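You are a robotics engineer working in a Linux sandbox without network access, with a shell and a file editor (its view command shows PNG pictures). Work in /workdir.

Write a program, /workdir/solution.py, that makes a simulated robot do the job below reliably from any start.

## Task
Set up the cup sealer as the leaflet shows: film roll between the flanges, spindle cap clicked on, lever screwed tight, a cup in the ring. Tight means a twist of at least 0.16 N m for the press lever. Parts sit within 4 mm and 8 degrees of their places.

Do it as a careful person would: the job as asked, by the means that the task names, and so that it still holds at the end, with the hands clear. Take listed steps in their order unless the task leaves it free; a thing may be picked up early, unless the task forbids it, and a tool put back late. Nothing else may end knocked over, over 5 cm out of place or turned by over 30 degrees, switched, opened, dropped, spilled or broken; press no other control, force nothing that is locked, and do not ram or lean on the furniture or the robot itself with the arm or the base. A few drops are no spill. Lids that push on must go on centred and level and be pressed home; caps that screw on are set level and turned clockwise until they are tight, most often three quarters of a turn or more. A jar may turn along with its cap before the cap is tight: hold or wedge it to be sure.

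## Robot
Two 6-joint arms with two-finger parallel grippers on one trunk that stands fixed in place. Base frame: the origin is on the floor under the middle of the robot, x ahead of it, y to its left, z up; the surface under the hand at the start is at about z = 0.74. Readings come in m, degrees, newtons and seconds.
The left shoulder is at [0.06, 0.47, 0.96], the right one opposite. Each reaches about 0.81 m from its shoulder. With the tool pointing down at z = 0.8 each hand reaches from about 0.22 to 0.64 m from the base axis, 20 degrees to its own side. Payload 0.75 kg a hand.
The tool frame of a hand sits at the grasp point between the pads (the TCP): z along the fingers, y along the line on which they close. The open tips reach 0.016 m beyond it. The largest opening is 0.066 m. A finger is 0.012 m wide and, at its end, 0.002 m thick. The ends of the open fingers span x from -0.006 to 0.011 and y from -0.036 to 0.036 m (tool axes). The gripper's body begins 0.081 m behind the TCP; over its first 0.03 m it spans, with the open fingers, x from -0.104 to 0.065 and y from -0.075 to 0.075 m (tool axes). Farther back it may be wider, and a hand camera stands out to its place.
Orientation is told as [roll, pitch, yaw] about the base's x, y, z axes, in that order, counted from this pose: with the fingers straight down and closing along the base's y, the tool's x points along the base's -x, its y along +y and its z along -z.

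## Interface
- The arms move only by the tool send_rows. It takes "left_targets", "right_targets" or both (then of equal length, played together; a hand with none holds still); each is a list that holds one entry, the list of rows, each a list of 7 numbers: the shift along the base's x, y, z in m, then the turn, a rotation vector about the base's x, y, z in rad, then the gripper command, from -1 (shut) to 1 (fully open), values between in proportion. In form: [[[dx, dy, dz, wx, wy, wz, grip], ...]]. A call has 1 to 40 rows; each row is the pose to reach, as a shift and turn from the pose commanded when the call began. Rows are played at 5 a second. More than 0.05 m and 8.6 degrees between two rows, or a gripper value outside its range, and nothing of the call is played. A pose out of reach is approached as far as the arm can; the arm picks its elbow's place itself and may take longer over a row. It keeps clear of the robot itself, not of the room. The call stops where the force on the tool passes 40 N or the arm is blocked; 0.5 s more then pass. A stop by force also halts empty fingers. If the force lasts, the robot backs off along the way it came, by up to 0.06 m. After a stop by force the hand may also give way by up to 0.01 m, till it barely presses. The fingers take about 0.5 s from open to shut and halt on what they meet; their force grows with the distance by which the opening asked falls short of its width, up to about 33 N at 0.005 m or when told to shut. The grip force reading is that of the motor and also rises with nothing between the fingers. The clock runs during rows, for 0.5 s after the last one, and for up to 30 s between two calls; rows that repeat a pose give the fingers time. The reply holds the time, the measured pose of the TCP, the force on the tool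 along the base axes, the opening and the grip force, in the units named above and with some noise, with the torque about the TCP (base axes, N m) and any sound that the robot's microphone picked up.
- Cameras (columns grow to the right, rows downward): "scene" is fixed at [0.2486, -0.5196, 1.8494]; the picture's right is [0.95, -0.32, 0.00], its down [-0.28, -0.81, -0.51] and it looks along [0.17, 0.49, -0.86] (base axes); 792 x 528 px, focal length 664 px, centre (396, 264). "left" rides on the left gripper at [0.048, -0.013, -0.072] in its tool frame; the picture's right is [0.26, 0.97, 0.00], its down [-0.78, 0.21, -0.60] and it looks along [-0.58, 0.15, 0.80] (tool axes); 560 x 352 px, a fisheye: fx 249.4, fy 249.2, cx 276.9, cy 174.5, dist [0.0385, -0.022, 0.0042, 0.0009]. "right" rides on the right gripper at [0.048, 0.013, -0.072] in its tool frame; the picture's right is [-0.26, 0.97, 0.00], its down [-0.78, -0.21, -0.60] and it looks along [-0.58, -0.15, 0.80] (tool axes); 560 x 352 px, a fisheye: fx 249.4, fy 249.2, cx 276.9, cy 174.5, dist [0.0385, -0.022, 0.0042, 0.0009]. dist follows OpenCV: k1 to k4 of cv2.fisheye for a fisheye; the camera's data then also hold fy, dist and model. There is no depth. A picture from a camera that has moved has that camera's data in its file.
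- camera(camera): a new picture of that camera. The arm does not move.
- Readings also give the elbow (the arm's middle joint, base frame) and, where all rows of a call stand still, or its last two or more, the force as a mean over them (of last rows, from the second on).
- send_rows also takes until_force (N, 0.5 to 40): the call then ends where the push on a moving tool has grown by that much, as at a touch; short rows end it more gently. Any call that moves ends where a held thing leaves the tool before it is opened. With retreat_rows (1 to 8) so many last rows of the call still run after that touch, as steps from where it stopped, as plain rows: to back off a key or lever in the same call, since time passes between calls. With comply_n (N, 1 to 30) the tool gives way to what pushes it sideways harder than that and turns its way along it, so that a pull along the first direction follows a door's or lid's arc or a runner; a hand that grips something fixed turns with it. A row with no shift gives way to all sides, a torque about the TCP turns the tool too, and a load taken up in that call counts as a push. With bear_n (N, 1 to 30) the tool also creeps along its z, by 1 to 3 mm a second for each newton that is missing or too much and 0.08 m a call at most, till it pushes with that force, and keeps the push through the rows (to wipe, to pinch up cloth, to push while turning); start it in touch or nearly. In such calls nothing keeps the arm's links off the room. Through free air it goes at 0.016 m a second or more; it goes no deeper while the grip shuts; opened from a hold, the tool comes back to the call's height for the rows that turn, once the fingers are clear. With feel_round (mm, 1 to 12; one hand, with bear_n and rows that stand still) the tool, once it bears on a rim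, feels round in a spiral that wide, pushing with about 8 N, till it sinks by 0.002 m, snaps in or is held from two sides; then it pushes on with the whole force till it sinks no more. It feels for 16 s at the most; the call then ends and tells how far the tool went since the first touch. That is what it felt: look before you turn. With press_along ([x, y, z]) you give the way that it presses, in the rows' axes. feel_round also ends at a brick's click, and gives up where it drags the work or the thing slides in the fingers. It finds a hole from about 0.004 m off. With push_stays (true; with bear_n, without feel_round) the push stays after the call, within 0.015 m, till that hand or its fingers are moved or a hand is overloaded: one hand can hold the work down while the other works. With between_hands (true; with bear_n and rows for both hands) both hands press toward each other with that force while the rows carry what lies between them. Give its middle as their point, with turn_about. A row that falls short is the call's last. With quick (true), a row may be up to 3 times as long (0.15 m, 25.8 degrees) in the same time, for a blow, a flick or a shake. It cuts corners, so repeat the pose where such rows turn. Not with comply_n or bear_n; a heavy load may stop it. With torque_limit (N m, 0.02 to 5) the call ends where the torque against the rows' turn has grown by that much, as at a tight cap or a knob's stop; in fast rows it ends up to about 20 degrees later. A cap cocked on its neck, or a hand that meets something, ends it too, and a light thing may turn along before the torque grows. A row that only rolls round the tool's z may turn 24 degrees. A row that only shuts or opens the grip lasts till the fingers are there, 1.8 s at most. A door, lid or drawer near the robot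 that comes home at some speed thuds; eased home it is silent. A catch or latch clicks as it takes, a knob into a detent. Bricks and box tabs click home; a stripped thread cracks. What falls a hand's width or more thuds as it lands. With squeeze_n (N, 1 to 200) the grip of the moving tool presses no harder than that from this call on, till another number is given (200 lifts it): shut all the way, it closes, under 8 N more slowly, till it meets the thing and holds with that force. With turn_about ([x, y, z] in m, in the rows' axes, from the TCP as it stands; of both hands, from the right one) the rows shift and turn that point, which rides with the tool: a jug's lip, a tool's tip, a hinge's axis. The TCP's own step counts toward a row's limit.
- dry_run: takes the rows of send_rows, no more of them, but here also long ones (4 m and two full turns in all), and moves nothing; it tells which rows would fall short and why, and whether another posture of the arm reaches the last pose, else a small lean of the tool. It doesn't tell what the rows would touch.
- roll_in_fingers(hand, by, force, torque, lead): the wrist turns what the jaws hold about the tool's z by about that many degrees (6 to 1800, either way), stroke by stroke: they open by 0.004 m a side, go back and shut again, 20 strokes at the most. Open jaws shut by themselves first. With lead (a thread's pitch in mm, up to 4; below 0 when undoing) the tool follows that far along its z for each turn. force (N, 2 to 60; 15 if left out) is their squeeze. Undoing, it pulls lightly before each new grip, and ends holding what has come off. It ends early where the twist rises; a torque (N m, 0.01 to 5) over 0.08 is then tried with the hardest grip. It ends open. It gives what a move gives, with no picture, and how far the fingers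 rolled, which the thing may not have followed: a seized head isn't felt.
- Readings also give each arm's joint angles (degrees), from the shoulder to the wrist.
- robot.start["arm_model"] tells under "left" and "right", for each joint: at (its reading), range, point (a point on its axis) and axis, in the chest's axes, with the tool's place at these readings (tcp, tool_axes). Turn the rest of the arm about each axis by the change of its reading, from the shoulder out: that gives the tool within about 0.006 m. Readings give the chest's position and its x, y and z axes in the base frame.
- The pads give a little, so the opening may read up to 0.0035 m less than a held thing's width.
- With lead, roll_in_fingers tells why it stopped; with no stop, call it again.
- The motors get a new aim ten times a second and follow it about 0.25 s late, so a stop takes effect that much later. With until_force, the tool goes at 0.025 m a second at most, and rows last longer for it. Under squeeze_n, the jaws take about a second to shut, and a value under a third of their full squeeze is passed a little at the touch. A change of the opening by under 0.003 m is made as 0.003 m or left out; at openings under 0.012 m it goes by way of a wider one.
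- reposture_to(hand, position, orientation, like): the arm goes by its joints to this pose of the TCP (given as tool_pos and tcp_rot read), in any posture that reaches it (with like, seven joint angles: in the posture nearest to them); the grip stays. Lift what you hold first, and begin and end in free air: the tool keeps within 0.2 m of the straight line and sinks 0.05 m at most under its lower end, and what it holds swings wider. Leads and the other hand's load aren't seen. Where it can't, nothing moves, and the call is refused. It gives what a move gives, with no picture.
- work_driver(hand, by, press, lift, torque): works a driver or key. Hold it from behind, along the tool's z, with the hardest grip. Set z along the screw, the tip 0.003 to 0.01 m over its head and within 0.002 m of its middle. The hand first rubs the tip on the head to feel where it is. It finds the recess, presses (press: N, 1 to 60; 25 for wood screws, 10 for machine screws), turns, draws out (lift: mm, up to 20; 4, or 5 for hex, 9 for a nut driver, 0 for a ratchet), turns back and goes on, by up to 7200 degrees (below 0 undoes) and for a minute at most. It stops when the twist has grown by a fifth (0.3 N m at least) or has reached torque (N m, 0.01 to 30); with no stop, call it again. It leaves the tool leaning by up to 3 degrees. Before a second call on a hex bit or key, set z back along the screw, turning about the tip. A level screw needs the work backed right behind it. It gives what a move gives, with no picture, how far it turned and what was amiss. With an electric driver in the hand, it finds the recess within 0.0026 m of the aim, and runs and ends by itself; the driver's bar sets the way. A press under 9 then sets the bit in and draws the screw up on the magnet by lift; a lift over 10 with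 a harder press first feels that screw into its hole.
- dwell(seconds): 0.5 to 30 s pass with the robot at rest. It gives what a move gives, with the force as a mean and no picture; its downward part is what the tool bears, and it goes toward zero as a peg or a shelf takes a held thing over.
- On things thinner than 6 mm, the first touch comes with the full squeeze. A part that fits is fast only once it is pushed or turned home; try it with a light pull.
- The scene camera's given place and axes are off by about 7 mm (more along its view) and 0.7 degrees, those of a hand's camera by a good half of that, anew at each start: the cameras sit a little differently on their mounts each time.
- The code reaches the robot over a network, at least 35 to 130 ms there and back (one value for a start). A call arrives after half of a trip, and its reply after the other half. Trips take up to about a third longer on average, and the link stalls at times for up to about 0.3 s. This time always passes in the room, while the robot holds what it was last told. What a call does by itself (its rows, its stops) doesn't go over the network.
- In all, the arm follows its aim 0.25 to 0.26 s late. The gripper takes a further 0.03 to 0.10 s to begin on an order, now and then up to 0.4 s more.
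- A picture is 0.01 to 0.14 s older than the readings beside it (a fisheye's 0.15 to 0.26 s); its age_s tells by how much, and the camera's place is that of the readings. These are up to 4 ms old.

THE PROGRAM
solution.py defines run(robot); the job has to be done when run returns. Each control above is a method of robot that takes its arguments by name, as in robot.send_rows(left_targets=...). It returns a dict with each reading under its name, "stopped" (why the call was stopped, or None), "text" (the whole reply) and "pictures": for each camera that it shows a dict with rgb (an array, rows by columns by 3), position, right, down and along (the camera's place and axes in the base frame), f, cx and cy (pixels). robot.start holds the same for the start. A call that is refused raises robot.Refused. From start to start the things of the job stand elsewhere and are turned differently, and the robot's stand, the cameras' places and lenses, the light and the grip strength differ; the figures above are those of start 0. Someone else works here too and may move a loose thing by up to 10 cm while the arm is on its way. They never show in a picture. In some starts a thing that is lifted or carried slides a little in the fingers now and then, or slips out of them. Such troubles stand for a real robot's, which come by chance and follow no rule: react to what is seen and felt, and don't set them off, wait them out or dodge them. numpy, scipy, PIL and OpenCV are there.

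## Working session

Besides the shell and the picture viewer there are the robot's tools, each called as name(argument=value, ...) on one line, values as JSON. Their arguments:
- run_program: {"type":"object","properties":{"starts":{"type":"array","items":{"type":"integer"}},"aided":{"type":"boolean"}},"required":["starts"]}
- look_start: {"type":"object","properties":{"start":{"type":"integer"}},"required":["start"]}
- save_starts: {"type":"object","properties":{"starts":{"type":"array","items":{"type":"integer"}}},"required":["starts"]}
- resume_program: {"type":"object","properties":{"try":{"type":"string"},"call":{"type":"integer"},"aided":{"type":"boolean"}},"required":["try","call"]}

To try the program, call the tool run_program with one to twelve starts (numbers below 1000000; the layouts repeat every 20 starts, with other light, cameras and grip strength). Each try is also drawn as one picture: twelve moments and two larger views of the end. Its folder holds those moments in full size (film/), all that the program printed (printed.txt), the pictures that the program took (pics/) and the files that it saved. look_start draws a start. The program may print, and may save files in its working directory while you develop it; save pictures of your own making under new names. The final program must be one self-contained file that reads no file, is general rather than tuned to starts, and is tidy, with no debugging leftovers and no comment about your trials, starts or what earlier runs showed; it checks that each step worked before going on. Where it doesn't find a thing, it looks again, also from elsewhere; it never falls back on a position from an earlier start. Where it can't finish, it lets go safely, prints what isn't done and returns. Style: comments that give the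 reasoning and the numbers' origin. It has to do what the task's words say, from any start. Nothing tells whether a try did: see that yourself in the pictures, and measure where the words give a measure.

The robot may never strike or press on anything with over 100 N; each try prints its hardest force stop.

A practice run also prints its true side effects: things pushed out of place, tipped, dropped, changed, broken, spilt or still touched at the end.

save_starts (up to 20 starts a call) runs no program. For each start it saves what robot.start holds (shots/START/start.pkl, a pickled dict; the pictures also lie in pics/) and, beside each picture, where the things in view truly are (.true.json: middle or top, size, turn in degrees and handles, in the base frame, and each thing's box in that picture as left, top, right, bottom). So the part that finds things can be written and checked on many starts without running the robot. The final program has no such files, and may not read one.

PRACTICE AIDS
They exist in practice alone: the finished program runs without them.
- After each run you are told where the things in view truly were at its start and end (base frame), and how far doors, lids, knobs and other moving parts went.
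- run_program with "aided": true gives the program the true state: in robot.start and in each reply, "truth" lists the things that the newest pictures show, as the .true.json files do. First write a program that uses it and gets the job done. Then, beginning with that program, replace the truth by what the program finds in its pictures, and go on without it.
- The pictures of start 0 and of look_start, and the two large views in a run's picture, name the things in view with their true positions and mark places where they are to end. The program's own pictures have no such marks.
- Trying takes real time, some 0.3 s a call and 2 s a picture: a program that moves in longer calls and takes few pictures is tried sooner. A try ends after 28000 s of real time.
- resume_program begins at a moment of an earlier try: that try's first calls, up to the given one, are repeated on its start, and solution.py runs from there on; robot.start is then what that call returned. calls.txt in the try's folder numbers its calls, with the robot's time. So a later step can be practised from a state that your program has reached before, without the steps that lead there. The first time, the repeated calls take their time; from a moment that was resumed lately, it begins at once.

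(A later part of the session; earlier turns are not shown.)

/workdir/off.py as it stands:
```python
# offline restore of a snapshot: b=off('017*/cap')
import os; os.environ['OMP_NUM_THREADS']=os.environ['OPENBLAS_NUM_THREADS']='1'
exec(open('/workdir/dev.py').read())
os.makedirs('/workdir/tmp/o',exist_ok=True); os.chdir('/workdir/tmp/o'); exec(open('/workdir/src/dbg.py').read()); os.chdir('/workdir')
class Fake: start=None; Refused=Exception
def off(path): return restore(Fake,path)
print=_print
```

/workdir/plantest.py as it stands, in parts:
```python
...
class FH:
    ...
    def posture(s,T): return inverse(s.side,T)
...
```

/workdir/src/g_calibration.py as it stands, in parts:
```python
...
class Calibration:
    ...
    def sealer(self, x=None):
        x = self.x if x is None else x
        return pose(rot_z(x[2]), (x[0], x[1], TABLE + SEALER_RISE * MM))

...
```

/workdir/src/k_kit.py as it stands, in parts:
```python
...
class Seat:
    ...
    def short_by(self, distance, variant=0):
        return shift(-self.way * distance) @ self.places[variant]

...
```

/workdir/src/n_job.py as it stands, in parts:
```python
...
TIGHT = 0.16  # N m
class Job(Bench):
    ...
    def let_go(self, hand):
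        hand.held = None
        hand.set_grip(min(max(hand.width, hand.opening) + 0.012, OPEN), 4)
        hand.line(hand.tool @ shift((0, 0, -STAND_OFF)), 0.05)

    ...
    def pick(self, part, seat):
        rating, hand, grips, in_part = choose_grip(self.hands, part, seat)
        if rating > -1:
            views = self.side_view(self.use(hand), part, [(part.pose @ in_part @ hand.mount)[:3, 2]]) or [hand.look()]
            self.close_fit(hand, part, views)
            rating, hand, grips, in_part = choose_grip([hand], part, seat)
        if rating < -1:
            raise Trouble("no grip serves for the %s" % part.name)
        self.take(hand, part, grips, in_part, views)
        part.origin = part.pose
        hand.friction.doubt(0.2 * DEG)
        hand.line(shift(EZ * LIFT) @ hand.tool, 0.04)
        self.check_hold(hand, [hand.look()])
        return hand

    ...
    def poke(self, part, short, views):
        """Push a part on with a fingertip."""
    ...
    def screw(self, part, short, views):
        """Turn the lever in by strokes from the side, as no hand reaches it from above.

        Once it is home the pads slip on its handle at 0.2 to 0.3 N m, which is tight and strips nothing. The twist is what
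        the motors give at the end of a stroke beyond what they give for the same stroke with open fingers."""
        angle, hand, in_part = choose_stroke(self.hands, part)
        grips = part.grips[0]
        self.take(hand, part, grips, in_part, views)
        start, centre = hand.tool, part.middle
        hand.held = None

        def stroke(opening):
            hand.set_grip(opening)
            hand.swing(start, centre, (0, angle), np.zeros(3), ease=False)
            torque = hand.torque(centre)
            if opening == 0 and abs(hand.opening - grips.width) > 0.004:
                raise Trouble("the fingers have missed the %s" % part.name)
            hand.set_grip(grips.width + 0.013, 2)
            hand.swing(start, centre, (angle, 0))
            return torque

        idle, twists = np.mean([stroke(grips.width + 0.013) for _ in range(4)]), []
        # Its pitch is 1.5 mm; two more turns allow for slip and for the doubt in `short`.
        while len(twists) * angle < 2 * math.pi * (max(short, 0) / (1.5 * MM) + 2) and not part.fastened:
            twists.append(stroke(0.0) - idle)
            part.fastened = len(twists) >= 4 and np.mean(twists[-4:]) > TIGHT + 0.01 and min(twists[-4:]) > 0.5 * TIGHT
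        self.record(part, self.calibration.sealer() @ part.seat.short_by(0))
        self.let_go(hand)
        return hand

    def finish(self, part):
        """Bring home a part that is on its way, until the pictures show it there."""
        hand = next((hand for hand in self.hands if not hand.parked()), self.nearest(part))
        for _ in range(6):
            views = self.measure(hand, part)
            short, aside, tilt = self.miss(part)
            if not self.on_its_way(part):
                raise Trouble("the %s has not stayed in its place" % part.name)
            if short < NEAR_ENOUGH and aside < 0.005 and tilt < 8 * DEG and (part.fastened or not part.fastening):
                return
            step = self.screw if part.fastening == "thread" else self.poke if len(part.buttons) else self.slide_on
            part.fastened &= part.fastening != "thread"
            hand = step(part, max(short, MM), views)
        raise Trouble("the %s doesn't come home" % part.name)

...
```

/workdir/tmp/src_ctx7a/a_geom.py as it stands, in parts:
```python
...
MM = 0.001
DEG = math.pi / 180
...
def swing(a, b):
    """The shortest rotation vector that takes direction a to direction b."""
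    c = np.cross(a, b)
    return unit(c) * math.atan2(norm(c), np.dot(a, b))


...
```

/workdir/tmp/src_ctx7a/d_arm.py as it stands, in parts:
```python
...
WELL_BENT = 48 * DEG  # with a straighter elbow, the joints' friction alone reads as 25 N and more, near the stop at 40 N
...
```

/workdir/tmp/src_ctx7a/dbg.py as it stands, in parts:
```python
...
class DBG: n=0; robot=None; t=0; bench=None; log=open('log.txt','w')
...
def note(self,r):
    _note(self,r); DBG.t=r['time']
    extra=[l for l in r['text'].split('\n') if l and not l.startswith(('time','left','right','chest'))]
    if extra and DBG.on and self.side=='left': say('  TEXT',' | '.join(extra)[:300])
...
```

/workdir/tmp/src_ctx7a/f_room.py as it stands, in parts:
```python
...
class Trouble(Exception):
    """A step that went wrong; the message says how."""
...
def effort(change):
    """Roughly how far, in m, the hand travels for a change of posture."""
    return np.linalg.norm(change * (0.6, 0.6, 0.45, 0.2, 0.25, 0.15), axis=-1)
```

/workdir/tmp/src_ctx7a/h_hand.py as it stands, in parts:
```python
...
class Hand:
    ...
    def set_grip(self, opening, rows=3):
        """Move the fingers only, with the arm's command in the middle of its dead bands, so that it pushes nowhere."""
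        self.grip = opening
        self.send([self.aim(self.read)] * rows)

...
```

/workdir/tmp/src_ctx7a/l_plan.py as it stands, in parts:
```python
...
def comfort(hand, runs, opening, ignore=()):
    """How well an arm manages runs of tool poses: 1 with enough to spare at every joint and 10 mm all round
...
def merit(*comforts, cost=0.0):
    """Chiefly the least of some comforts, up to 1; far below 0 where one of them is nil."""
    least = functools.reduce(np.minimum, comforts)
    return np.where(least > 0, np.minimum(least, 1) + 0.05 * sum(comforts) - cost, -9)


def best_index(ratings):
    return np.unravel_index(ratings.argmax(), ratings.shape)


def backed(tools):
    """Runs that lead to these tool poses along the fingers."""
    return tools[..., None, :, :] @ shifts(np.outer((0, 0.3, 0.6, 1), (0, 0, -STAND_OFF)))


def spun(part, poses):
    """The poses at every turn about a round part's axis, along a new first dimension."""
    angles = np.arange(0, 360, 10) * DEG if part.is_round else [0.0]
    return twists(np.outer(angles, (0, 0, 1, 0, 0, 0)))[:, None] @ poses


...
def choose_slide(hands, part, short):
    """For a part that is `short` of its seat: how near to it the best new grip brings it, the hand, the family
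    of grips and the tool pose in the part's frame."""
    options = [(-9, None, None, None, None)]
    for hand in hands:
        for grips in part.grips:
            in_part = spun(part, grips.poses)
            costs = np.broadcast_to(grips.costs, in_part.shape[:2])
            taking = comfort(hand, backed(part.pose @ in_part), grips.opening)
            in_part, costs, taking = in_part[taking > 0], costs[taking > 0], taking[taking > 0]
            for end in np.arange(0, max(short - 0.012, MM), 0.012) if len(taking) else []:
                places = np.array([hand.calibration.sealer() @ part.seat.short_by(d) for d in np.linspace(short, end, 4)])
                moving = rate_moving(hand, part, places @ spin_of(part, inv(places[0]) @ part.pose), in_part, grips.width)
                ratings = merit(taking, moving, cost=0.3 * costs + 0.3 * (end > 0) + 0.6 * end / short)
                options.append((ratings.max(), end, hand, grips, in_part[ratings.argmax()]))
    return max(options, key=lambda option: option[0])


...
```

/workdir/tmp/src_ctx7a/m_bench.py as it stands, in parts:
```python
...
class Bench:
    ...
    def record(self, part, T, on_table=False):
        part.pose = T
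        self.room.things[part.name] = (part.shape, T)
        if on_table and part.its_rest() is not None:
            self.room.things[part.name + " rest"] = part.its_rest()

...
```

```bash
cd /workdir && for s in 5 7 9 12; do echo "-- $s"; awk '/===== lever/{f=1} f' runs/027_start$s/log.txt | grep -E "stroke|PRINT|MEASURE|TEXT" | cut -c1-220 | head -8;  awk '/===== lever/{f=1} f' runs/027_start$s/log.txt | grep torque | awk '{printf "%s ",$3}'; echo; awk '/stroke/{f=1} f' runs/027_start$s/log.txt | grep -E "line" | head -2| cut -c1-150; done
```

```text
-- 5
 795.1 MEASURE lever short 7.9 aside 0.9 tilt 1.0
 795.1 stroke 70 left p [ -4.1  -1.5 144.5] z [ 0.8  0.3 -0.5]
1165.3 MEASURE lever short -1.2 aside 0.7 tilt 1.2
0.20 0.14 0.16 0.18 0.20 0.19 0.28 0.16 0.17 0.18 0.21 0.22 0.19 0.18 0.20 0.14 0.25 0.22 0.20 0.14 0.20 0.14 0.18 0.22 0.17 0.20 0.18 0.20 0.21 0.18 0.20 0.21 0.21 0.30 0.37 0.40 0.48 
 809.3   line l err [-0.8  0.4  2.3] F [ 0.8  0.  -0.4] q [ 55.  23.  57. -46.  59.  54.]
 813.6   line l err [-0.2  0.2  2.2] F [ 0.3 -0.9 -0.7] q [ 53.  28.  53. -45.  58.  53.]
-- 7
 747.9   TEXT stops so far: 1, the hardest at 41 N
 753.7   TEXT stops so far: 1, the hardest at 41 N
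 762.1   TEXT stops so far: 1, the hardest at 41 N
 764.6   TEXT stops so far: 1, the hardest at 41 N
 767.3   TEXT stops so far: 1, the hardest at 41 N
 768.7   TEXT stops so far: 1, the hardest at 41 N
 770.5   TEXT stops so far: 1, the hardest at 41 N
 773.8   TEXT stops so far: 1, the hardest at 41 N
0.21 0.16 0.20 0.18 0.20 0.20 0.22 0.26 0.19 0.23 0.25 0.26 0.21 0.24 0.20 0.25 0.23 0.21 0.28 0.22 0.24 0.21 0.23 0.17 0.24 0.26 0.21 0.24 0.24 0.23 0.22 0.23 0.22 0.26 0.50 0.47 0.54 0.59 
 839.4   line l err [-1.4 -1.1 -3.2] F [-1.8  0.1 -0.6] q [ 55.  23.  57. -44.  60.  54.]
 845.2   line l err [ 1.7  1.3 -1.7] F [ 6.2 -7.3  2.7] q [ 52.  28.  53. -43.  58.  52.]
-- 9
 603.1 PRINT lever: the lever is not where it was | close_fit<pick<bring<install
 609.2 MEASURE lever short -246.6 aside 415.2 tilt 1.3
 706.0 MEASURE lever short 6.9 aside 1.4 tilt 0.6
 706.0 stroke 100 left p [  4.3   0.  144.5] z [-0.9  0.  -0.5]
 985.6   TEXT stops so far: 1, the hardest at 40 N | stopped in row 9 (left hand): the force on the tool passed its limit at 40 N (the readings are from after the stop); the commanded pose is now the measured one
 985.6 PRINT lever: the left arm was stopped: stopped in row 9 (left hand): the force on the tool passed its limit at 40 N (the readings are from after the stop); the commanded pose is now the measured one | send<follow<
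 987.0   TEXT stops so far: 2, the hardest at 54 N | stopped in row 4 (left hand): the force on the tool passed its limit at 54 N (the readings are from after the stop); the commanded pose is now the measured one
 987.0 PRINT lever: the left arm was stopped: stopped in row 4 (left hand): the force on the tool passed its limit at 54 N (the readings are from after the stop); the commanded pose is now the measured one | send<follow<
0.29 0.23 0.30 0.27 0.27 0.26 0.24 0.27 0.32 0.24 0.32 0.27 0.27 0.26 0.24 0.24 0.24 0.27 0.33 0.25 0.33 0.24 0.26 0.30 0.72 
 714.5   line l err [-1.6 -0.2  3.9] F [-5.9  9.2 -6.5] q [ 58.  27.  51. -55.  76.  67.]
 718.7   line l err [-0.  -0.6  0.2] F [-3.3  3.  -1.9] q [ 55.  30.  50. -55.  73.  67.]
-- 12
1215.6 MEASURE lever short 6.3 aside 1.0 tilt 0.9
1215.6 stroke 90 left p [ -0.8  -4.3 144.5] z [ 0.2  0.9 -0.5]
1531.8 MEASURE lever short -2.2 aside 0.4 tilt 0.4
1531.8 stroke 100 left p [ -4.3  -0.8 144.5] z [ 0.9  0.2 -0.5]
1643.2 MEASURE lever short -2.2 aside 0.4 tilt 0.7
0.14 0.14 0.12 0.17 0.24 0.20 0.27 0.26 0.23 0.25 0.25 0.25 0.23 0.22 0.26 0.24 0.24 0.22 0.27 0.23 0.23 0.24 0.25 0.21 0.26 0.22 0.24 0.44 0.41 0.22 0.24 0.17 0.21 0.53 0.59 0.68 0.55 
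1222.6   line l err [-1.1  0.2  0.4] F [-2.   3.8 -2. ] q [ 57.  28.  50. -54.  77.  66.]
1225.4   line l err [-0.4 -0.9  0.3] F [ 4.3 -5.7  3.3] q [ 54.  30.  49. -53.  74.  66.]
```

```bash
cd /workdir && cat > t.py <<'E'
exec(open('off.py').read())
b=off('027_start5/end'); DBG.on=False
part=b.P['lever']; part.pose=b.calibration.sealer()@part.seat.short_by(0.006); grips=part.grips[0]
for hand in b.hands:
    in_part = spun(part, grips.poses)[::-1]
    tools = part.pose @ in_part
    steps = comfort(hand, np.stack([tools, np.roll(tools, -1, axis=0)], axis=2), grips.opening, (part.name,))
    steps[effort(hand.posture(tools) - hand.posture(np.roll(tools, -1, axis=0))) > 0.15] = -1
    least = comfort(hand, backed(tools), grips.opening); Q=hand.posture(tools); e=Q[...,2].copy()
    for count in range(1, 11):
        least = np.minimum(least, np.roll(steps, 1 - count, axis=0)); e=np.minimum(e,np.roll(Q[...,2],-count,axis=0))
        for lim in (0.5,0.9):
          r=np.where(least>lim,e,0); k=best_index(r)
          if r[k]>0 and count in(3,4,5,7,9): print(hand.side,count,lim,'q3min %.0f comfort %.2f'%(e[k]/DEG,least[k]),'z',tools[k][:3,2],'h %.0f'%(in_part[k][2,3]*1000),Q[k]/DEG)
E
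python3 t.py
```

```text
right 3 0.5 q3min 49 comfort 0.62 z [ 0.5  0.8 -0.3] h 145 [ 43.5  32.   52.6  31.5  30.1 -33.7]
right 4 0.5 q3min 46 comfort 0.62 z [ 0.3  0.9 -0.3] h 145 [ 40.   36.1  45.6  45.4  40.9 -48.6]
right 5 0.5 q3min 37 comfort 0.60 z [ 0.3  0.9 -0.3] h 145 [ 40.   36.1  45.6  45.4  40.9 -48.6]
left 3 0.5 q3min 72 comfort 0.66 z [ 1. -0.  0.] h 142 [ 58.5  28.6  72.3 -96.9  58.9 -77.1]
left 3 0.9 q3min 66 comfort 1.23 z [ 0.7 -0.4 -0.5] h 147 [ 46.6  18.4  68.1 -23.9  37.1  27.9]
left 4 0.5 q3min 64 comfort 1.23 z [ 0.8 -0.3 -0.5] h 146 [ 50.3  21.3  63.7 -37.5  45.5  44.5]
left 4 0.9 q3min 64 comfort 1.23 z [ 0.8 -0.3 -0.5] h 146 [ 50.3  21.3  63.7 -37.5  45.5  44.5]
left 5 0.5 q3min 59 comfort 1.23 z [ 0.8 -0.3 -0.5] h 146 [ 50.3  21.3  63.7 -37.5  45.5  44.5]
left 5 0.9 q3min 59 comfort 1.23 z [ 0.8 -0.3 -0.5] h 146 [ 50.3  21.3  63.7 -37.5  45.5  44.5]
left 7 0.5 q3min 49 comfort 1.14 z [ 0.9 -0.2 -0.5] h 147 [ 53.4  26.   56.2 -45.4  56.2  54.7]
left 7 0.9 q3min 49 comfort 1.14 z [ 0.9 -0.2 -0.5] h 147 [ 53.4  26.   56.2 -45.4  56.2  54.7]
```

```bash
cd /workdir && python3 - <<'E'
def sub(f,a,b,n=1):
    s=open(f).read(); assert s.count(a)>=1,(f,a); open(f,'w').write(s.replace(a,b) if n==0 else s.replace(a,b,n))
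s=open('src/n_job.py').read()
i=s.index("        start, centre = hand.tool, part.middle\n        hand.held = None"); j=s.index("    def finish(self, part):")
s=s[:i]+'''        start, centre = hand.tool, part.middle
        hand.held = None  # the boss bears it

        def stroke(opening):
            hand.set_grip(opening)
            if opening == 0 and abs(hand.opening - grips.width) > 0.004:
                raise Trouble("the fingers have missed the %s" % part.name)
            hand.swing(start, centre, (0, angle), np.zeros(3), ease=False)
            torque = hand.torque(centre)
            hand.set_grip(grips.width + 0.013, 2)
            hand.swing(start, centre, (angle, 0))
            return torque

        try:
            idle, twists = np.mean([stroke(grips.width + 0.013) for _ in range(4)]), []
            # Its pitch is 1.5 mm; three more turns allow for slip and for the doubt in `short`.
            while len(twists) * angle < 2 * math.pi * (short / (1.5 * MM) + 3) and not part.fastened:
                twists.append(stroke(0.0) - idle)
                # One reading scatters by 0.03 N m, and so much goes on the friction of the free thread.
                part.fastened = len(twists) >= 4 and np.mean(twists[-4:]) > TIGHT + 0.03 and min(twists[-4:]) > TIGHT - 0.04
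        finally:
            self.let_go(hand)
        self.record(part, self.calibration.sealer() @ part.seat.short_by(0))
        return hand

'''+s[j:]
open('src/n_job.py','w').write(s)
sub('src/l_plan.py','''        least = comfort(hand, backed(tools), grips.opening)
        for count in range(1, 11):
            least = np.minimum(least, np.roll(steps, 1 - count, axis=0))
            ratings = merit(least, cost=0.2 * grips.costs - 0.06 * count)
''','''        least, elbows = comfort(hand, backed(tools), grips.opening), hand.posture(tools)[..., 2]
        for count in range(1, 11):
            least = np.minimum(least, np.roll(steps, 1 - count, axis=0))
            elbows = np.minimum(elbows, np.roll(elbows, -1, axis=0))
            # The strain of a tight handle adds to the friction's reading, so the elbow has to be better bent than elsewhere.
            ratings = merit(least, cost=0.2 * grips.costs - 0.06 * count + 2 * np.maximum(WELL_BENT + 12 * DEG - elbows, 0))
''')
sub('src/n_job.py','''            step = self.screw if part.fastening == "thread" else self.poke if len(part.buttons) else self.slide_on
''','''            straight = part.is_round or short < 0.008 or (aside < 3.5 * MM and tilt < 3.5 * DEG)  # else a push would jam it
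            step = self.screw if part.fastening == "thread" else self.poke if len(part.buttons) and straight else self.slide_on
''')
sub('src/l_plan.py','''            for end in np.arange(0, max(short - 0.012, MM), 0.012) if len(taking) else []:''',
'''            for end in np.arange(0, max(short - 0.012 * part.is_round, MM), 0.012) if len(taking) else []:''')
E
cat > src/try1.py <<'E'
E
grep -n "extra=" src/dbg.py; sed -i "s/'time','left','right','chest'/'time','left','right','chest','stops so far'/" src/dbg.py; ./build.sh src/dbg.py
```

```text
36:    extra=[l for l in r['text'].split('\n') if l and not l.startswith(('time','left','right','chest'))]
```

```bash
cd /workdir && python3 - <<'E'
def sub(f,a,b,n=1):
    s=open(f).read(); assert s.count(a)>=1,(f,a); open(f,'w').write(s.replace(a,b) if n==0 else s.replace(a,b,n))
sub('src/n_job.py','''        if rating < -1:
            raise Trouble("neither hand can take the %s further" % part.name)
''','''        if rating < -1 and len(part.buttons):
            return self.poke(part, short, views)
        if rating < -1:
            raise Trouble("neither hand can take the %s further" % part.name)
''')
E
./build.sh src/dbg.py
```

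```text
(no output)
```

run_program(starts=[0,1,2,3,10,13,15,17])

```text
start 0: the program ran to its end; ended at 1067 s after 341 calls; force stops 0; side effects: none; picture: runs/028_start0/film.png
truly, at the start (base frame, m): orange flange middle [0.523, -0.117, 0.788], turned 100.0 degrees; orange flange middle [0.538, -0.198, 0.788], turned 100.0 degrees; film roll middle [0.317, -0.122, 0.776], turned 180.0 degrees; steel roller middle [0.639, 0.268, 0.766], turned 47.0 degrees; blue winder middle [0.543, 0.315, 0.766], turned 86.0 degrees; drip pan middle [0.302, 0.485, 0.756], turned 94.0 degrees; cup ring middle [0.308, 0.321, 0.75], turned -87.0 degrees; plastic cup middle [0.44, 0.289, 0.792], turned -103.0 degrees; spindle cap middle [0.388, -0.287, 0.768], turned -72.0 degrees; press lever middle [0.436, 0.479, 0.844], turned -91.0 degrees; roll rest middle [0.317, -0.122, 0.746], turned -91.0 degrees
truly, at the end (base frame, m): orange flange middle [0.565, 0.169, 1.054], turned -180.0 degrees; orange flange middle [0.565, 0.019, 1.054], turned 0.0 degrees; film roll middle [0.565, 0.094, 1.054], turned 0.0 degrees; steel roller middle [0.394, 0.1, 0.905], turned 0.0 degrees; blue winder middle [0.43, 0.092, 1.012], turned 0.0 degrees; drip pan middle [0.329, 0.096, 0.779], turned -83.0 degrees; cup ring middle [0.308, 0.321, 0.75], turned -87.0 degrees; plastic cup middle [0.44, 0.289, 0.792], turned -103.0 degrees; spindle cap middle [0.565, -0.006, 1.055], turned 0.0 degrees; press lever middle [0.436, 0.479, 0.844], turned -91.0 degrees; lever block middle [0.436, 0.478, 0.765], turned -91.0 degrees

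start 1: the program ran to its end; ended at 1784 s after 615 calls; force stops 0; side effects: none; picture: runs/028_start1/film.png
truly, at the start (base frame, m): orange flange middle [0.48, -0.182, 0.788], turned 108.0 degrees; orange flange middle [0.505, -0.261, 0.788], turned 108.0 degrees; film roll middle [0.322, -0.186, 0.776], turned -149.0 degrees; steel roller middle [0.652, 0.228, 0.766], turned 91.0 degrees; blue winder middle [0.543, 0.309, 0.766], turned 86.0 degrees; drip pan middle [0.309, 0.501, 0.756], turned -53.0 degrees; cup ring middle [0.308, 0.267, 0.75], turned -91.0 degrees; plastic cup middle [0.444, 0.193, 0.792], turned -102.0 degrees; spindle cap middle [0.352, -0.325, 0.768], turned -112.0 degrees; press lever middle [0.51, 0.543, 0.753], turned -70.0 degrees; roll rest middle [0.322, -0.186, 0.746], turned -59.0 degrees; cap rest middle [0.352, -0.325, 0.746], turned -112.0 degrees; flange rest middle [0.493, -0.222, 0.753], turned -72.0 degrees
truly, at the end (base frame, m): orange flange middle [0.565, 0.119, 1.054], turned 180.0 degrees; orange flange middle [0.565, -0.031, 1.054], turned 0.0 degrees; film roll middle [0.565, 0.044, 1.054], turned 0.0 degrees; steel roller middle [0.394, 0.05, 0.905], turned 0.0 degrees; blue winder middle [0.43, 0.04, 1.012], turned 0.0 degrees; drip pan middle [0.32, 0.05, 0.771], turned -90.0 degrees; cup ring middle [0.321, 0.051, 0.88], turned 4.0 degrees; plastic cup middle [0.321, 0.051, 0.84], turned -116.0 degrees; spindle cap middle [0.565, -0.056, 1.055], turned 0.0 degrees; press lever middle [0.478, 0.05, 1.09], turned 148.0 degrees; lever block middle [0.44, 0.43, 0.765], turned -90.0 degrees; cap rest middle [0.351, -0.324, 0.746], turned -112.0 degrees

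start 2: the program ran to its end; ended at 2602 s after 1318 calls; force stops 0; side effects: none; picture: runs/028_start2/film.png
truly, at the start (base frame, m): orange flange middle [0.53, -0.248, 0.788], turned 118.0 degrees; orange flange middle [0.569, -0.321, 0.788], turned 118.0 degrees; film roll middle [0.325, -0.262, 0.776], turned 142.0 degrees; steel roller middle [0.633, 0.25, 0.766], turned 74.0 degrees; blue winder middle [0.575, 0.229, 0.767], turned 1.0 degrees; drip pan middle [0.358, 0.479, 0.756], turned -41.0 degrees; cup ring middle [0.333, 0.187, 0.75], turned -101.0 degrees; plastic cup middle [0.48, 0.22, 0.792], turned -90.0 degrees; spindle cap middle [0.434, -0.428, 0.768], turned -72.0 degrees; press lever middle [0.54, 0.325, 0.753], turned 163.0 degrees; roll rest middle [0.325, -0.262, 0.746], turned -129.0 degrees
truly, at the end (base frame, m): orange flange middle [0.615, 0.069, 1.054], turned 180.0 degrees; orange flange middle [0.615, -0.082, 1.054], turned -3.0 degrees; film roll middle [0.615, -0.006, 1.054], turned 0.0 degrees; steel roller middle [0.444, 0.001, 0.905], turned 0.0 degrees; blue winder middle [0.481, -0.01, 1.012], turned 0.0 degrees; drip pan middle [0.37, 0.001, 0.771], turned -90.0 degrees; cup ring middle [0.372, 0.001, 0.88], turned -121.0 degrees; plastic cup middle [0.372, 0.0, 0.84], turned -137.0 degrees; spindle cap middle [0.615, -0.106, 1.055], turned 0.0 degrees; press lever middle [0.528, 0.0, 1.09], turned 79.0 degrees; cap rest middle [0.434, -0.428, 0.746], turned -72.0 degrees

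start 3: the program ran to its end; ended at 1635 s after 582 calls; force stops 1, the hardest at 40 N; side effects: none; picture: runs/028_start3/film.png
truly, at the start (base frame, m): orange flange middle [0.555, -0.161, 0.788], turned 56.0 degrees; orange flange middle [0.509, -0.229, 0.788], turned 56.0 degrees; film roll middle [0.351, -0.153, 0.776], turned -169.0 degrees; steel roller middle [0.657, 0.29, 0.766], turned 34.0 degrees; blue winder middle [0.565, 0.346, 0.766], turned 90.0 degrees; drip pan middle [0.324, 0.476, 0.756], turned -67.0 degrees; cup ring middle [0.339, 0.298, 0.75], turned -99.0 degrees; plastic cup middle [0.48, 0.32, 0.792], turned -90.0 degrees; spindle cap middle [0.356, -0.337, 0.768], turned -70.0 degrees; press lever middle [0.476, 0.394, 0.753], turned -47.0 degrees; roll rest middle [0.351, -0.153, 0.746], turned -80.0 degrees
truly, at the end (base frame, m): orange flange middle [0.615, 0.169, 1.054], turned -180.0 degrees; orange flange middle [0.615, 0.018, 1.054], turned -1.0 degrees; film roll middle [0.615, 0.094, 1.054], turned 0.0 degrees; steel roller middle [0.445, 0.1, 0.905], turned 0.0 degrees; blue winder middle [0.481, 0.09, 1.012], turned 0.0 degrees; drip pan middle [0.432, 0.108, 0.778], turned -50.0 degrees; cup ring middle [0.339, 0.298, 0.75], turned -99.0 degrees; plastic cup middle [0.455, 0.273, 0.792], turned -89.0 degrees; spindle cap middle [0.615, -0.006, 1.055], turned 0.0 degrees; press lever middle [0.476, 0.394, 0.753], turned -47.0 degrees; cap rest middle [0.355, -0.337, 0.746], turned -71.0 degrees; lever block middle [0.49, 0.48, 0.765], turned -90.0 degrees

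start 10: the program ran to its end; ended at 1164 s after 423 calls; force stops 0; side effects: sealer lock on the floor; picture: runs/028_start10/film.png
truly, at the start (base frame, m): orange flange middle [0.547, -0.148, 0.788], turned 118.0 degrees; orange flange middle [0.586, -0.221, 0.788], turned 118.0 degrees; film roll middle [0.403, -0.2, 0.776], turned -149.0 degrees; steel roller middle [0.671, 0.326, 0.766], turned 78.0 degrees; blue winder middle [0.592, 0.385, 0.766], turned 93.0 degrees; drip pan middle [0.318, 0.504, 0.756], turned -108.0 degrees; cup ring middle [0.335, 0.293, 0.75], turned -125.0 degrees; plastic cup middle [0.479, 0.324, 0.792], turned -93.0 degrees; spindle cap middle [0.355, -0.342, 0.768], turned -86.0 degrees; press lever middle [0.505, 0.546, 0.753], turned -175.0 degrees; roll rest middle [0.403, -0.2, 0.746], turned -60.0 degrees
truly, at the end (base frame, m): orange flange middle [0.615, 0.169, 1.054], turned -180.0 degrees; orange flange middle [0.615, 0.018, 1.054], turned -1.0 degrees; film roll middle [0.615, 0.094, 1.054], turned 0.0 degrees; steel roller middle [0.671, 0.326, 0.766], turned 78.0 degrees; blue winder middle [0.592, 0.385, 0.766], turned 93.0 degrees; drip pan middle [0.318, 0.504, 0.756], turned -108.0 degrees; cup ring middle [0.335, 0.293, 0.75], turned -125.0 degrees; plastic cup middle [0.479, 0.324, 0.792], turned -93.0 degrees; press lever middle [0.505, 0.546, 0.753], turned -175.0 degrees; cap rest middle [0.356, -0.341, 0.746], turned -86.0 degrees; lever block middle [0.49, 0.48, 0.765], turned -90.0 degrees

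start 13: the program ran to its end; ended at 1558 s after 533 calls; force stops 1, the hardest at 40 N; side effects: none; picture: runs/028_start13/film.png
truly, at the start (base frame, m): orange flange middle [0.507, -0.137, 0.788], turned 85.0 degrees; orange flange middle [0.5, -0.22, 0.788], turned 85.0 degrees; film roll middle [0.368, -0.099, 0.776], turned 170.0 degrees; steel roller middle [0.68, 0.241, 0.766], turned 104.0 degrees; blue winder middle [0.602, 0.33, 0.766], turned 83.0 degrees; drip pan middle [0.357, 0.526, 0.756], turned 4.0 degrees; cup ring middle [0.333, 0.293, 0.75], turned -89.0 degrees; plastic cup middle [0.476, 0.304, 0.792], turned -82.0 degrees; spindle cap middle [0.566, -0.29, 0.768], turned -93.0 degrees; press lever middle [0.571, 0.596, 0.753], turned 145.0 degrees; roll rest middle [0.368, -0.099, 0.746], turned -101.0 degrees
truly, at the end (base frame, m): orange flange middle [0.615, 0.169, 1.054], turned -180.0 degrees; orange flange middle [0.615, 0.019, 1.054], turned 0.0 degrees; film roll middle [0.615, 0.094, 1.054], turned 0.0 degrees; steel roller middle [0.444, 0.101, 0.905], turned 0.0 degrees; blue winder middle [0.48, 0.092, 1.012], turned 0.0 degrees; drip pan middle [0.37, 0.101, 0.771], turned -90.0 degrees; cup ring middle [0.371, 0.101, 0.88], turned 6.0 degrees; plastic cup middle [0.371, 0.1, 0.84], turned -82.0 degrees; spindle cap middle [0.615, -0.006, 1.055], turned 0.0 degrees; press lever middle [0.528, 0.1, 1.09], turned -169.0 degrees; lever block middle [0.49, 0.48, 0.765], turned -90.0 degrees

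start 15: the program ran to its end; ended at 1728 s after 594 calls; force stops 0; side effects: none; picture: runs/028_start15/film.png
truly, at the start (base frame, m): orange flange middle [0.471, -0.062, 0.788], turned 82.0 degrees; orange flange middle [0.46, -0.144, 0.788], turned 82.0 degrees; film roll middle [0.327, -0.187, 0.776], turned 150.0 degrees; steel roller middle [0.697, 0.339, 0.766], turned 133.0 degrees; blue winder middle [0.593, 0.33, 0.766], turned 94.0 degrees; drip pan middle [0.364, 0.457, 0.756], turned 79.0 degrees; cup ring middle [0.354, 0.282, 0.75], turned -86.0 degrees; plastic cup middle [0.5, 0.328, 0.792], turned -87.0 degrees; spindle cap middle [0.515, -0.284, 0.768], turned -83.0 degrees; press lever middle [0.49, 0.604, 0.753], turned -161.0 degrees; roll rest middle [0.327, -0.187, 0.746], turned -121.0 degrees; flange rest middle [0.466, -0.103, 0.753], turned -98.0 degrees
truly, at the end (base frame, m): orange flange middle [0.615, 0.169, 1.054], turned 180.0 degrees; orange flange middle [0.615, 0.019, 1.054], turned 0.0 degrees; film roll middle [0.615, 0.094, 1.054], turned 0.0 degrees; steel roller middle [0.444, 0.1, 0.905], turned 0.0 degrees; blue winder middle [0.481, 0.09, 1.012], turned 0.0 degrees; drip pan middle [0.37, 0.099, 0.771], turned -90.0 degrees; cup ring middle [0.372, 0.101, 0.88], turned -83.0 degrees; plastic cup middle [0.372, 0.1, 0.84], turned 107.0 degrees; spindle cap middle [0.615, -0.006, 1.055], turned 0.0 degrees; press lever middle [0.528, 0.1, 1.09], turned 115.0 degrees; lever block middle [0.49, 0.48, 0.765], turned -90.0 degrees

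start 17: the program ran to its end; ended at 1524 s after 516 calls; force stops 0; side effects: none; picture: runs/028_start17/film.png
truly, at the start (base frame, m): orange flange middle [0.472, -0.062, 0.788], turned 113.0 degrees; orange flange middle [0.504, -0.138, 0.788], turned 113.0 degrees; film roll middle [0.344, -0.104, 0.776], turned -162.0 degrees; steel roller middle [0.666, 0.325, 0.766], turned 87.0 degrees; blue winder middle [0.59, 0.32, 0.766], turned 83.0 degrees; drip pan middle [0.325, 0.501, 0.756], turned -12.0 degrees; cup ring middle [0.331, 0.27, 0.75], turned -83.0 degrees; plastic cup middle [0.472, 0.315, 0.792], turned -79.0 degrees; spindle cap middle [0.47, -0.329, 0.768], turned -108.0 degrees; press lever middle [0.507, 0.549, 0.753], turned -52.0 degrees; roll rest middle [0.344, -0.104, 0.746], turned -73.0 degrees; flange rest middle [0.488, -0.1, 0.753], turned -67.0 degrees
truly, at the end (base frame, m): orange flange middle [0.615, 0.169, 1.054], turned 180.0 degrees; orange flange middle [0.615, 0.018, 1.054], turned 1.0 degrees; film roll middle [0.615, 0.094, 1.054], turned 0.0 degrees; steel roller middle [0.444, 0.1, 0.905], turned 0.0 degrees; blue winder middle [0.481, 0.091, 1.012], turned 0.0 degrees; drip pan middle [0.37, 0.101, 0.771], turned -90.0 degrees; cup ring middle [0.372, 0.1, 0.88], turned -8.0 degrees; plastic cup middle [0.373, 0.101, 0.84], turned 16.0 degrees; spindle cap middle [0.615, -0.006, 1.055], turned 0.0 degrees; press lever middle [0.528, 0.1, 1.09], turned 149.0 degrees; lever block middle [0.49, 0.48, 0.765], turned -90.0 degrees
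```

```bash
cd /workdir; for s in 0 1 2 3 10 13 15 17; do echo "-- $s"; grep -E "PRINT" runs/028_start$s/log.txt | grep -v "done: " | cut -c1-170 | head -12; grep SNAP runs/028_start$s/log.txt | awk '{printf "%s:%d ",$3,$1}'; echo; done; tail -1 runs/028_start2/log.txt; grep SNAP runs/028_start17/log.txt | tail -1
```

```text
-- 0
1018.2 PRINT pan: the pan has not stayed in its place | finish<install
1025.2 PRINT pan: no grip serves for the pan, however it lies | turn_round<bring<install
1031.5 PRINT pan: no grip serves for the pan, however it lies | turn_round<bring<install
1037.9 PRINT pan: no grip serves for the pan, however it lies | turn_round<bring<install
1044.3 PRINT pan: no grip serves for the pan, however it lies | turn_round<bring<install
1050.5 PRINT pan: no grip serves for the pan, however it lies | turn_round<bring<install
1056.7 PRINT pan: no grip serves for the pan, however it lies | turn_round<bring<install
inner:117 film:257 outer:401 cap:479 roller:557 winder:653 pan:735 
-- 1
1071.2 PRINT ring: the fingers closed to 0 mm on the ring | take<pick<bring<install
1099.2 PRINT ring: the left arm was stopped: stopped in row 14 (left hand): the arm was blocked (hand on something outside); the commanded pose is now the measured one | 
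inner:118 film:264 outer:408 cap:492 roller:582 winder:683 pan:773 ring:1037 cup:1235 lever:1323 
-- 2
inner:123 film:302 outer:424 cap:509 roller:599 winder:699 pan:786 ring:914 cup:998 lever:1075 
-- 3
 580.8 PRINT cap: the right arm was stopped: stopped in row 2 (right hand): the force on the tool passed its limit at 40 N (the readings are from after the stop); the com
 998.4 PRINT pan: the pan isn't seen where it was put | measure<g<finish<install
1104.8 PRINT pan: the pan can't be found | search<locate<install
1210.0 PRINT pan: the pan can't be found | search<locate<install
1314.7 PRINT pan: the pan can't be found | search<locate<install
1421.6 PRINT pan: the pan can't be found | search<locate<install
1529.4 PRINT pan: the pan can't be found | search<locate<install
1629.8 PRINT pan: the pan can't be found | search<locate<install
inner:109 film:262 outer:401 cap:498 roller:602 winder:702 pan:780 
-- 10
 569.8 PRINT cap: the cap isn't seen where it was put | measure<g<finish<install
 662.2 PRINT cap: the cap can't be found | search<locate<install
 759.3 PRINT cap: the cap can't be found | search<locate<install
 858.4 PRINT cap: the cap can't be found | search<locate<install
 951.4 PRINT cap: the cap can't be found | search<locate<install
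1057.7 PRINT cap: the cap can't be found | search<locate<install
1158.5 PRINT cap: the cap can't be found | search<locate<install
inner:109 film:244 outer:379 cap:463 
-- 13
 197.2 PRINT inner flange: the right arm was stopped: stopped in row 7 (right hand): the force on the tool passed its limit at 40 N (the readings are from after the stop)
inner:111 film:264 outer:414 cap:506 roller:590 winder:686 pan:772 ring:912 cup:1003 lever:1081 
-- 15
 562.9 PRINT cap: the cap isn't seen where it was put | measure<g<finish<install
inner:108 film:253 outer:381 cap:469 roller:690 winder:789 pan:878 ring:1098 cup:1177 lever:1267 
-- 17
inner:111 film:247 outer:390 cap:485 roller:563 winder:664 pan:747 ring:873 cup:980 lever:1072 
2602.3   travel r [  0. -24.  96.   0. 108.   0.] err [-0.2 -0.1 -0.1  0.2 -0.4 -0. ]
1072.8 SNAP lever call 340 wall 940 cpu 81 rss 302 MB reposture_to 3 send_rows 740 camera 78
```

```bash
cd /workdir && awk '/===== cap/{f=1} /PRINT/{if(f&&n++>0)exit} f' runs/028_start10/log.txt | cut -c1-170 | head -60
```

```text
 463.8 ===== cap
 463.8 choose cap 1.10 right 0 p [-4.9  0.  11.1] z [ 1.  -0.   0.2]
 471.7   travel r [33. 41. 82. -4. 95. 79.] err [ 0.  -0.1  0.1 -0.5  0.1  0.2]
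 471.7   fit f020 fit<close_fit share 0.79 support 65 z [ 0.6  0.   0.1  0.2 -0.6  0.1] sealer -
 471.7 choose cap 1.10 right 0 p [-4.9  0.  11.1] z [ 1.  -0.   0.2]
 480.5   travel r [ 14.   9. 129.  17.  42. -91.] err [ 0.1 -0.3  0.3  0.  -0.1  0.3]
 480.5   fit f021 fit<close_fit share 0.73 support 110 z [ 1.   0.   0.3 -0.   0.1  0.3] sealer - 0.76/279
 482.9   line r err [ 0.2 -1.  -3.7] F [-0.1  1.1 -3.1] q [ 14.  14. 130.  23.  36. -98.]
 484.7   settle 0.9 [-0.7  0.2  1. ]
 487.5   line r err [-2.  -0.4 -3.2] F [-1.5 -0.9 -2.8] q [  15.   20.  130.   26.   31. -100.]
 489.4   settle 0.4 [0.3 0.2 0.1]
 491.2   grip 36.2 force 25.8
 494.4   line r err [ 2.5 -0.   0.7] F [2.7 0.7 0. ] q [ 15.   9. 128.  20.  42. -94.]
 494.4   fit f022 check_hold<pick share 0.73 support 55 z [-0.1 -0.7 -0.4  0.1 -0.   0. ] sealer 0.76/315
 502.8   travel r [ 48.  39.  63. -89.  39.  10.] err [ 0.  -0.3  0.2 -0.6  0.2  0.8]
 510.3   travel l [  36.   28.   49.    8.   47. -136.] err [-0.2  0.1 -0.2 -0.1  0.3 -0.1]
 514.0   travel l [ 50.  26.  57. -36.  48. -92.] err [-0.1  0.3  0.3  0.2  0.  -0.7]
 521.3   travel l [ -0. -24.  96.  -0. 108.  -0.] err [ 0.1 -0.3  0.3 -0.1 -0.4  0.4]
 521.3   fit f023 check_hold<watch share 0.71 support 121 z [-0.1  0.4 -1.4  0.1 -0.5 -0.1] sealer - 0.70/60 -
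 524.0   line r err [-0.6  0.9  1.3] F [ 1.2  1.5 -0.7] q [ 49.  42.  58. -87.  39.   8.]
 525.4   settle 0.8 [-0.5 -2.   0.2]
 528.4   line r err [ 2.1 -2.2 -0.4] F [ 2.1  1.3 -1.9] q [ 50.  46.  52. -83.  41.   4.]
 528.4  enter True depth 7.8
 530.4   line r err [ 2.5 -1.5 -0.4] F [ -8.5 -13.6  -1.9] q [ 50.  47.  48. -82.  41.   2.]
 543.5  slide to 0.0: short -6.9
 545.1   TEXT heard: thud
 545.1   grip 48.6 force 0.0
 548.0   TEXT heard: thud, thud, thud
 548.0   line r err [ 0.6  1.8 -5.2] F [ 1.2  1.2 -1.4] q [ 54.  36.  68. -92.  42.  15.]
 556.3   travel r [  35.   30.   57.   14.   36. -150.] err [-0.   0.   0.6 -0.2 -0.8  0.1]
 556.3   fit f024 fit<measure share 0.51 support 28 z [-0.4 -0.  -0.6 -1.   4.9  0.4] sealer 0.71/71 0.73/371
 562.4   travel r [  52.   31.   63.  -63.   35. -160.] err [ 0.1 -0.2 -0.5  0.2  0.7 -0.1]
 562.4   fit f025 fit<measure share 0.59 support 40 z [ 0.2  0.  -0.5 -0.3  2.5  0.1] sealer 0.71/71 0.73/371 0.71/119
 569.8   travel r [ 39.  28.  58.  -4.  42. -65.] err [-0.2 -0.1  0.5 -0.3 -0.4  0.2]
 569.8   fit f026 fit<measure share 0.54 support 57 z [ 0.2  0.   0.2 -0.6  2.2  0.2] sealer 0.71/71 0.73/371 0.71/119 0.74/157
 569.8 PRINT cap: the cap isn't seen where it was put | measure<g<finish<install
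 578.8   travel r [  52.   31.   63.  -63.   35. -160.] err [-0.1  0.1 -0.1  0.3  0.  -0.3]
 578.8   fit f027 fit<measure share 0.32 support 21 z [ 1.3  0.1  1.   0.   0.7 -0.3] sealer 0.74/164 0.69/119
 584.9   travel r [  35.   30.   57.   14.   36. -150.] err [ 0.   0.2  0.1 -0.   0.3  0.2]
 584.9   fit f028 fit<measure share 0.33 support 31 z [-0.5 -0.   0.4 -0.2  1.3  0.2] sealer 0.74/164 0.69/119 0.73/381
 588.3   travel r [  31.   30.   60.   29.   38. -122.] err [-0.   0.  -0.3  0.3 -0.1 -0.6]
 588.3   fit f029 fit<measure share 0.36 support 58 z [-0.8 -0.  -0.4 -0.3  0.4  0.3] sealer 0.74/164 0.69/119 0.73/381 0.74/214
 594.7   travel r [  50.   23.   82.  -30.   43. -157.] err [-0.1  0.2 -0.1 -0.1 -0.3  0.2]
 600.0   travel r [  66.   35.   63.  -44.   49. -157.] err [ 0.  -0.4  0.1 -0.1  0.1  0.1]
 606.0   travel r [  45.   33.   74.  -47.   33. -149.] err [ 0.1  0.1  0.  -0.2 -0.   0.1]
 611.1   travel r [ 67.  22.  76. -22. 100. -66.] err [ 0.1 -0.2  0.1  0.1  0.1 -0.2]
 616.0   travel r [  42.   37.   51.  -20.   72. -148.] err [ 0.   0.4 -0.6  0.   0.2 -0. ]
 618.4   travel r [  40.   40.   52.  -32.   58. -142.] err [-0.1 -0.  -0.2  0.1  0.3 -0.2]
 621.8   travel r [  24.   37.   51.  -28.   90. -109.] err [-0.   0.2  0.1 -0.1 -0.1 -0.1]
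 625.6   travel r [ 32.  35.  55. -19. 112. -59.] err [-0.   0.   0.4  0.2 -0.5  0.1]
 629.3   travel r [ 37.  19.  81.  -3. 109. -21.] err [ 0.  -0.  -0.1 -0.1 -0.   0.4]
 634.9   travel r [  0. -24.  96.   0. 108.   0.] err [ 0.3 -0.3  0.  -0.1 -0.1  0. ]
 639.5   travel l [ 13.   4. 100.  29.  72.  78.] err [-0.2  0.5 -0.1 -0.1  0.2 -0.2]
 643.2   travel l [  1.   7.  96.  18.  54. 127.] err [-0.   0.  -0.1 -0.2  0.1  0.2]
 647.2   travel l [ 15.  26.  75.  -3.  37. 163.] err [ 0.1 -0.5  0.4  0.1 -0.1 -0. ]
 650.9   travel l [ -0.  37.  49.   2.  66. 162.] err [-0.2  0.  -0.4 -0.   0.3 -0.2]
 657.1   travel l [ -8.  30.  62.  25. 100.  52.] err [ 0.1  0.   0.7 -0.1 -0.7 -0.2]
 662.2   travel l [-16.  -0. 105.  -2. 102. -18.] err [-0.   0.2 -0.7  0.2  0.5  0.2]
```

```bash
cd /workdir && for s in 0 1 2 3 13 15 17; do echo "-- $s"; awk '/===== cap/{f=1} /===== roller/{exit} f' runs/028_start$s/log.txt | grep -E "choose|enter|slide|MEASURE|poke|heard|wiggle|PRINT| grip " | cut -c1-130 | tail -n +2; done
```

```text
-- 0
 484.8 choose cap 1.12 right 0 p [-4.9  0.  11.1] z [ 1.  -0.   0.2]
 497.3   grip 35.8 force 32.7
 539.1   wiggle 0.002 2.0 [0.3 0.6 0.3] F [4.8 4.3 0.7]
 539.1  enter True depth 6.6
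 547.6   TEXT heard: snap
 547.6  slide to 0.0: short -2.0
 549.0   grip 49.0 force 0.0
 557.9 MEASURE cap short -1.1 aside 1.1 tilt 3.2
 557.9 PRINT done: cap | 
-- 1
 496.6 choose cap 1.07 right 0 p [-3.8  0.   8.8] z [ 0.8 -0.   0.6]
 515.1   grip 35.7 force 32.6
 556.7  enter True depth 5.8
 572.1   TEXT heard: snap
 572.1  slide to 0.0: short -2.1
 573.7   grip 48.6 force 0.1
 582.9 MEASURE cap short -0.1 aside 1.0 tilt 2.0
 582.9 PRINT done: cap | 
-- 2
 515.6 choose cap 1.11 right 0 p [-4.9  0.  11.1] z [ 1.  -0.   0.2]
 534.1   grip 36.0 force 29.8
 575.9  enter True depth 8.4
 589.2   TEXT heard: snap
 589.2  slide to 0.0: short -1.6
 590.9   grip 49.0 force 0.1
 599.7 MEASURE cap short -0.9 aside 0.8 tilt 3.1
 599.7 PRINT done: cap | 
-- 3
 503.8 choose cap 1.00 right 0 p [-8.9  0.  10.4] z [ 1.  -0.   0.2]
 525.4   grip 36.7 force 22.9
 564.9  enter True depth 8.6
 580.0   TEXT heard: snap
 580.0  slide to 0.0: short -6.4
 580.8 PRINT cap: the right arm was stopped: stopped in row 2 (right hand): the force on the tool passed its limit at 40 N (the re
 592.8 MEASURE cap short -0.5 aside 0.9 tilt 2.4
 602.3 MEASURE cap short -0.5 aside 1.0 tilt 2.6
 602.3 PRINT done: cap | 
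-- 13
 511.1 choose cap 1.10 right 0 p [-4.9  0.  11.1] z [ 1.  -0.   0.2]
 527.4   grip 35.9 force 31.0
 565.5  enter True depth 9.1
 578.4   TEXT heard: snap
 578.4  slide to 0.0: short -2.3
 580.0   grip 48.8 force 0.1
 590.4 MEASURE cap short -0.0 aside 1.5 tilt 1.8
 590.4 PRINT done: cap | 
-- 15
 474.4 choose cap 1.10 right 0 p [-4.9  0.  11.1] z [ 1.  -0.   0.2]
 488.6   grip 36.3 force 23.6
 525.7  enter True depth 10.1
 540.5  slide to 0.0: short -4.1
 542.0   TEXT heard: thud
 542.0   grip 49.1 force 0.0
 562.9 PRINT cap: the cap isn't seen where it was put | measure<g<finish<install
 596.0 choose cap 0.46 right 0 p [-4.6  1.7 11.1] z [ 0.9 -0.3  0.2]
 601.6 choose cap 0.36 right 0 p [-7.7  4.4 10.4] z [ 0.9 -0.5  0.2]
 622.8   grip 36.3 force 23.8
 667.1  enter True depth 8.6
 677.8   TEXT heard: snap
 677.8  slide to 0.0: short 1.1
 679.3   grip 49.5 force 0.0
 690.0 MEASURE cap short 0.6 aside 0.6 tilt 1.8
 690.0 PRINT done: cap | 
-- 17
 489.9 choose cap 1.11 right 0 p [-4.8 -0.9 11.1] z [1.  0.2 0.2]
 505.7   grip 36.6 force 33.0
 544.2  enter True depth 7.3
 553.0   TEXT heard: snap
 553.0  slide to 0.0: short -2.2
 554.4   grip 49.6 force 0.1
 563.8 MEASURE cap short -1.1 aside 1.0 tilt 3.0
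 563.8 PRINT done: cap | 
```

```bash
cd /workdir && grep -n "" runs/028_start10/calls.txt | sed -n '1,3p' | cut -c1-200; awk '$0 ~ /5[2-4][0-9]\.[0-9]/' runs/028_start10/calls.txt | cut -c1-160 | head -24; grep "SNAP cap" runs/028_start10/log.txt | cut -c1-40
```

```text
1:1 3.0 s reposture_to
2:2 5.0 s reposture_to
3:3 11.2 s send_rows
170 521.3 s send_rows
171 524.0 s send_rows
172 525.4 s send_rows
173 528.4 s send_rows
174 530.4 s send_rows
175 532.6 s send_rows
176 534.8 s send_rows
177 537.0 s send_rows
178 539.1 s send_rows
179 541.3 s send_rows
180 543.5 s send_rows
181 545.1 s send_rows
182 548.0 s send_rows
183 548.1 s camera
 463.8 SNAP cap call 152 wall 413 cpu 31
```

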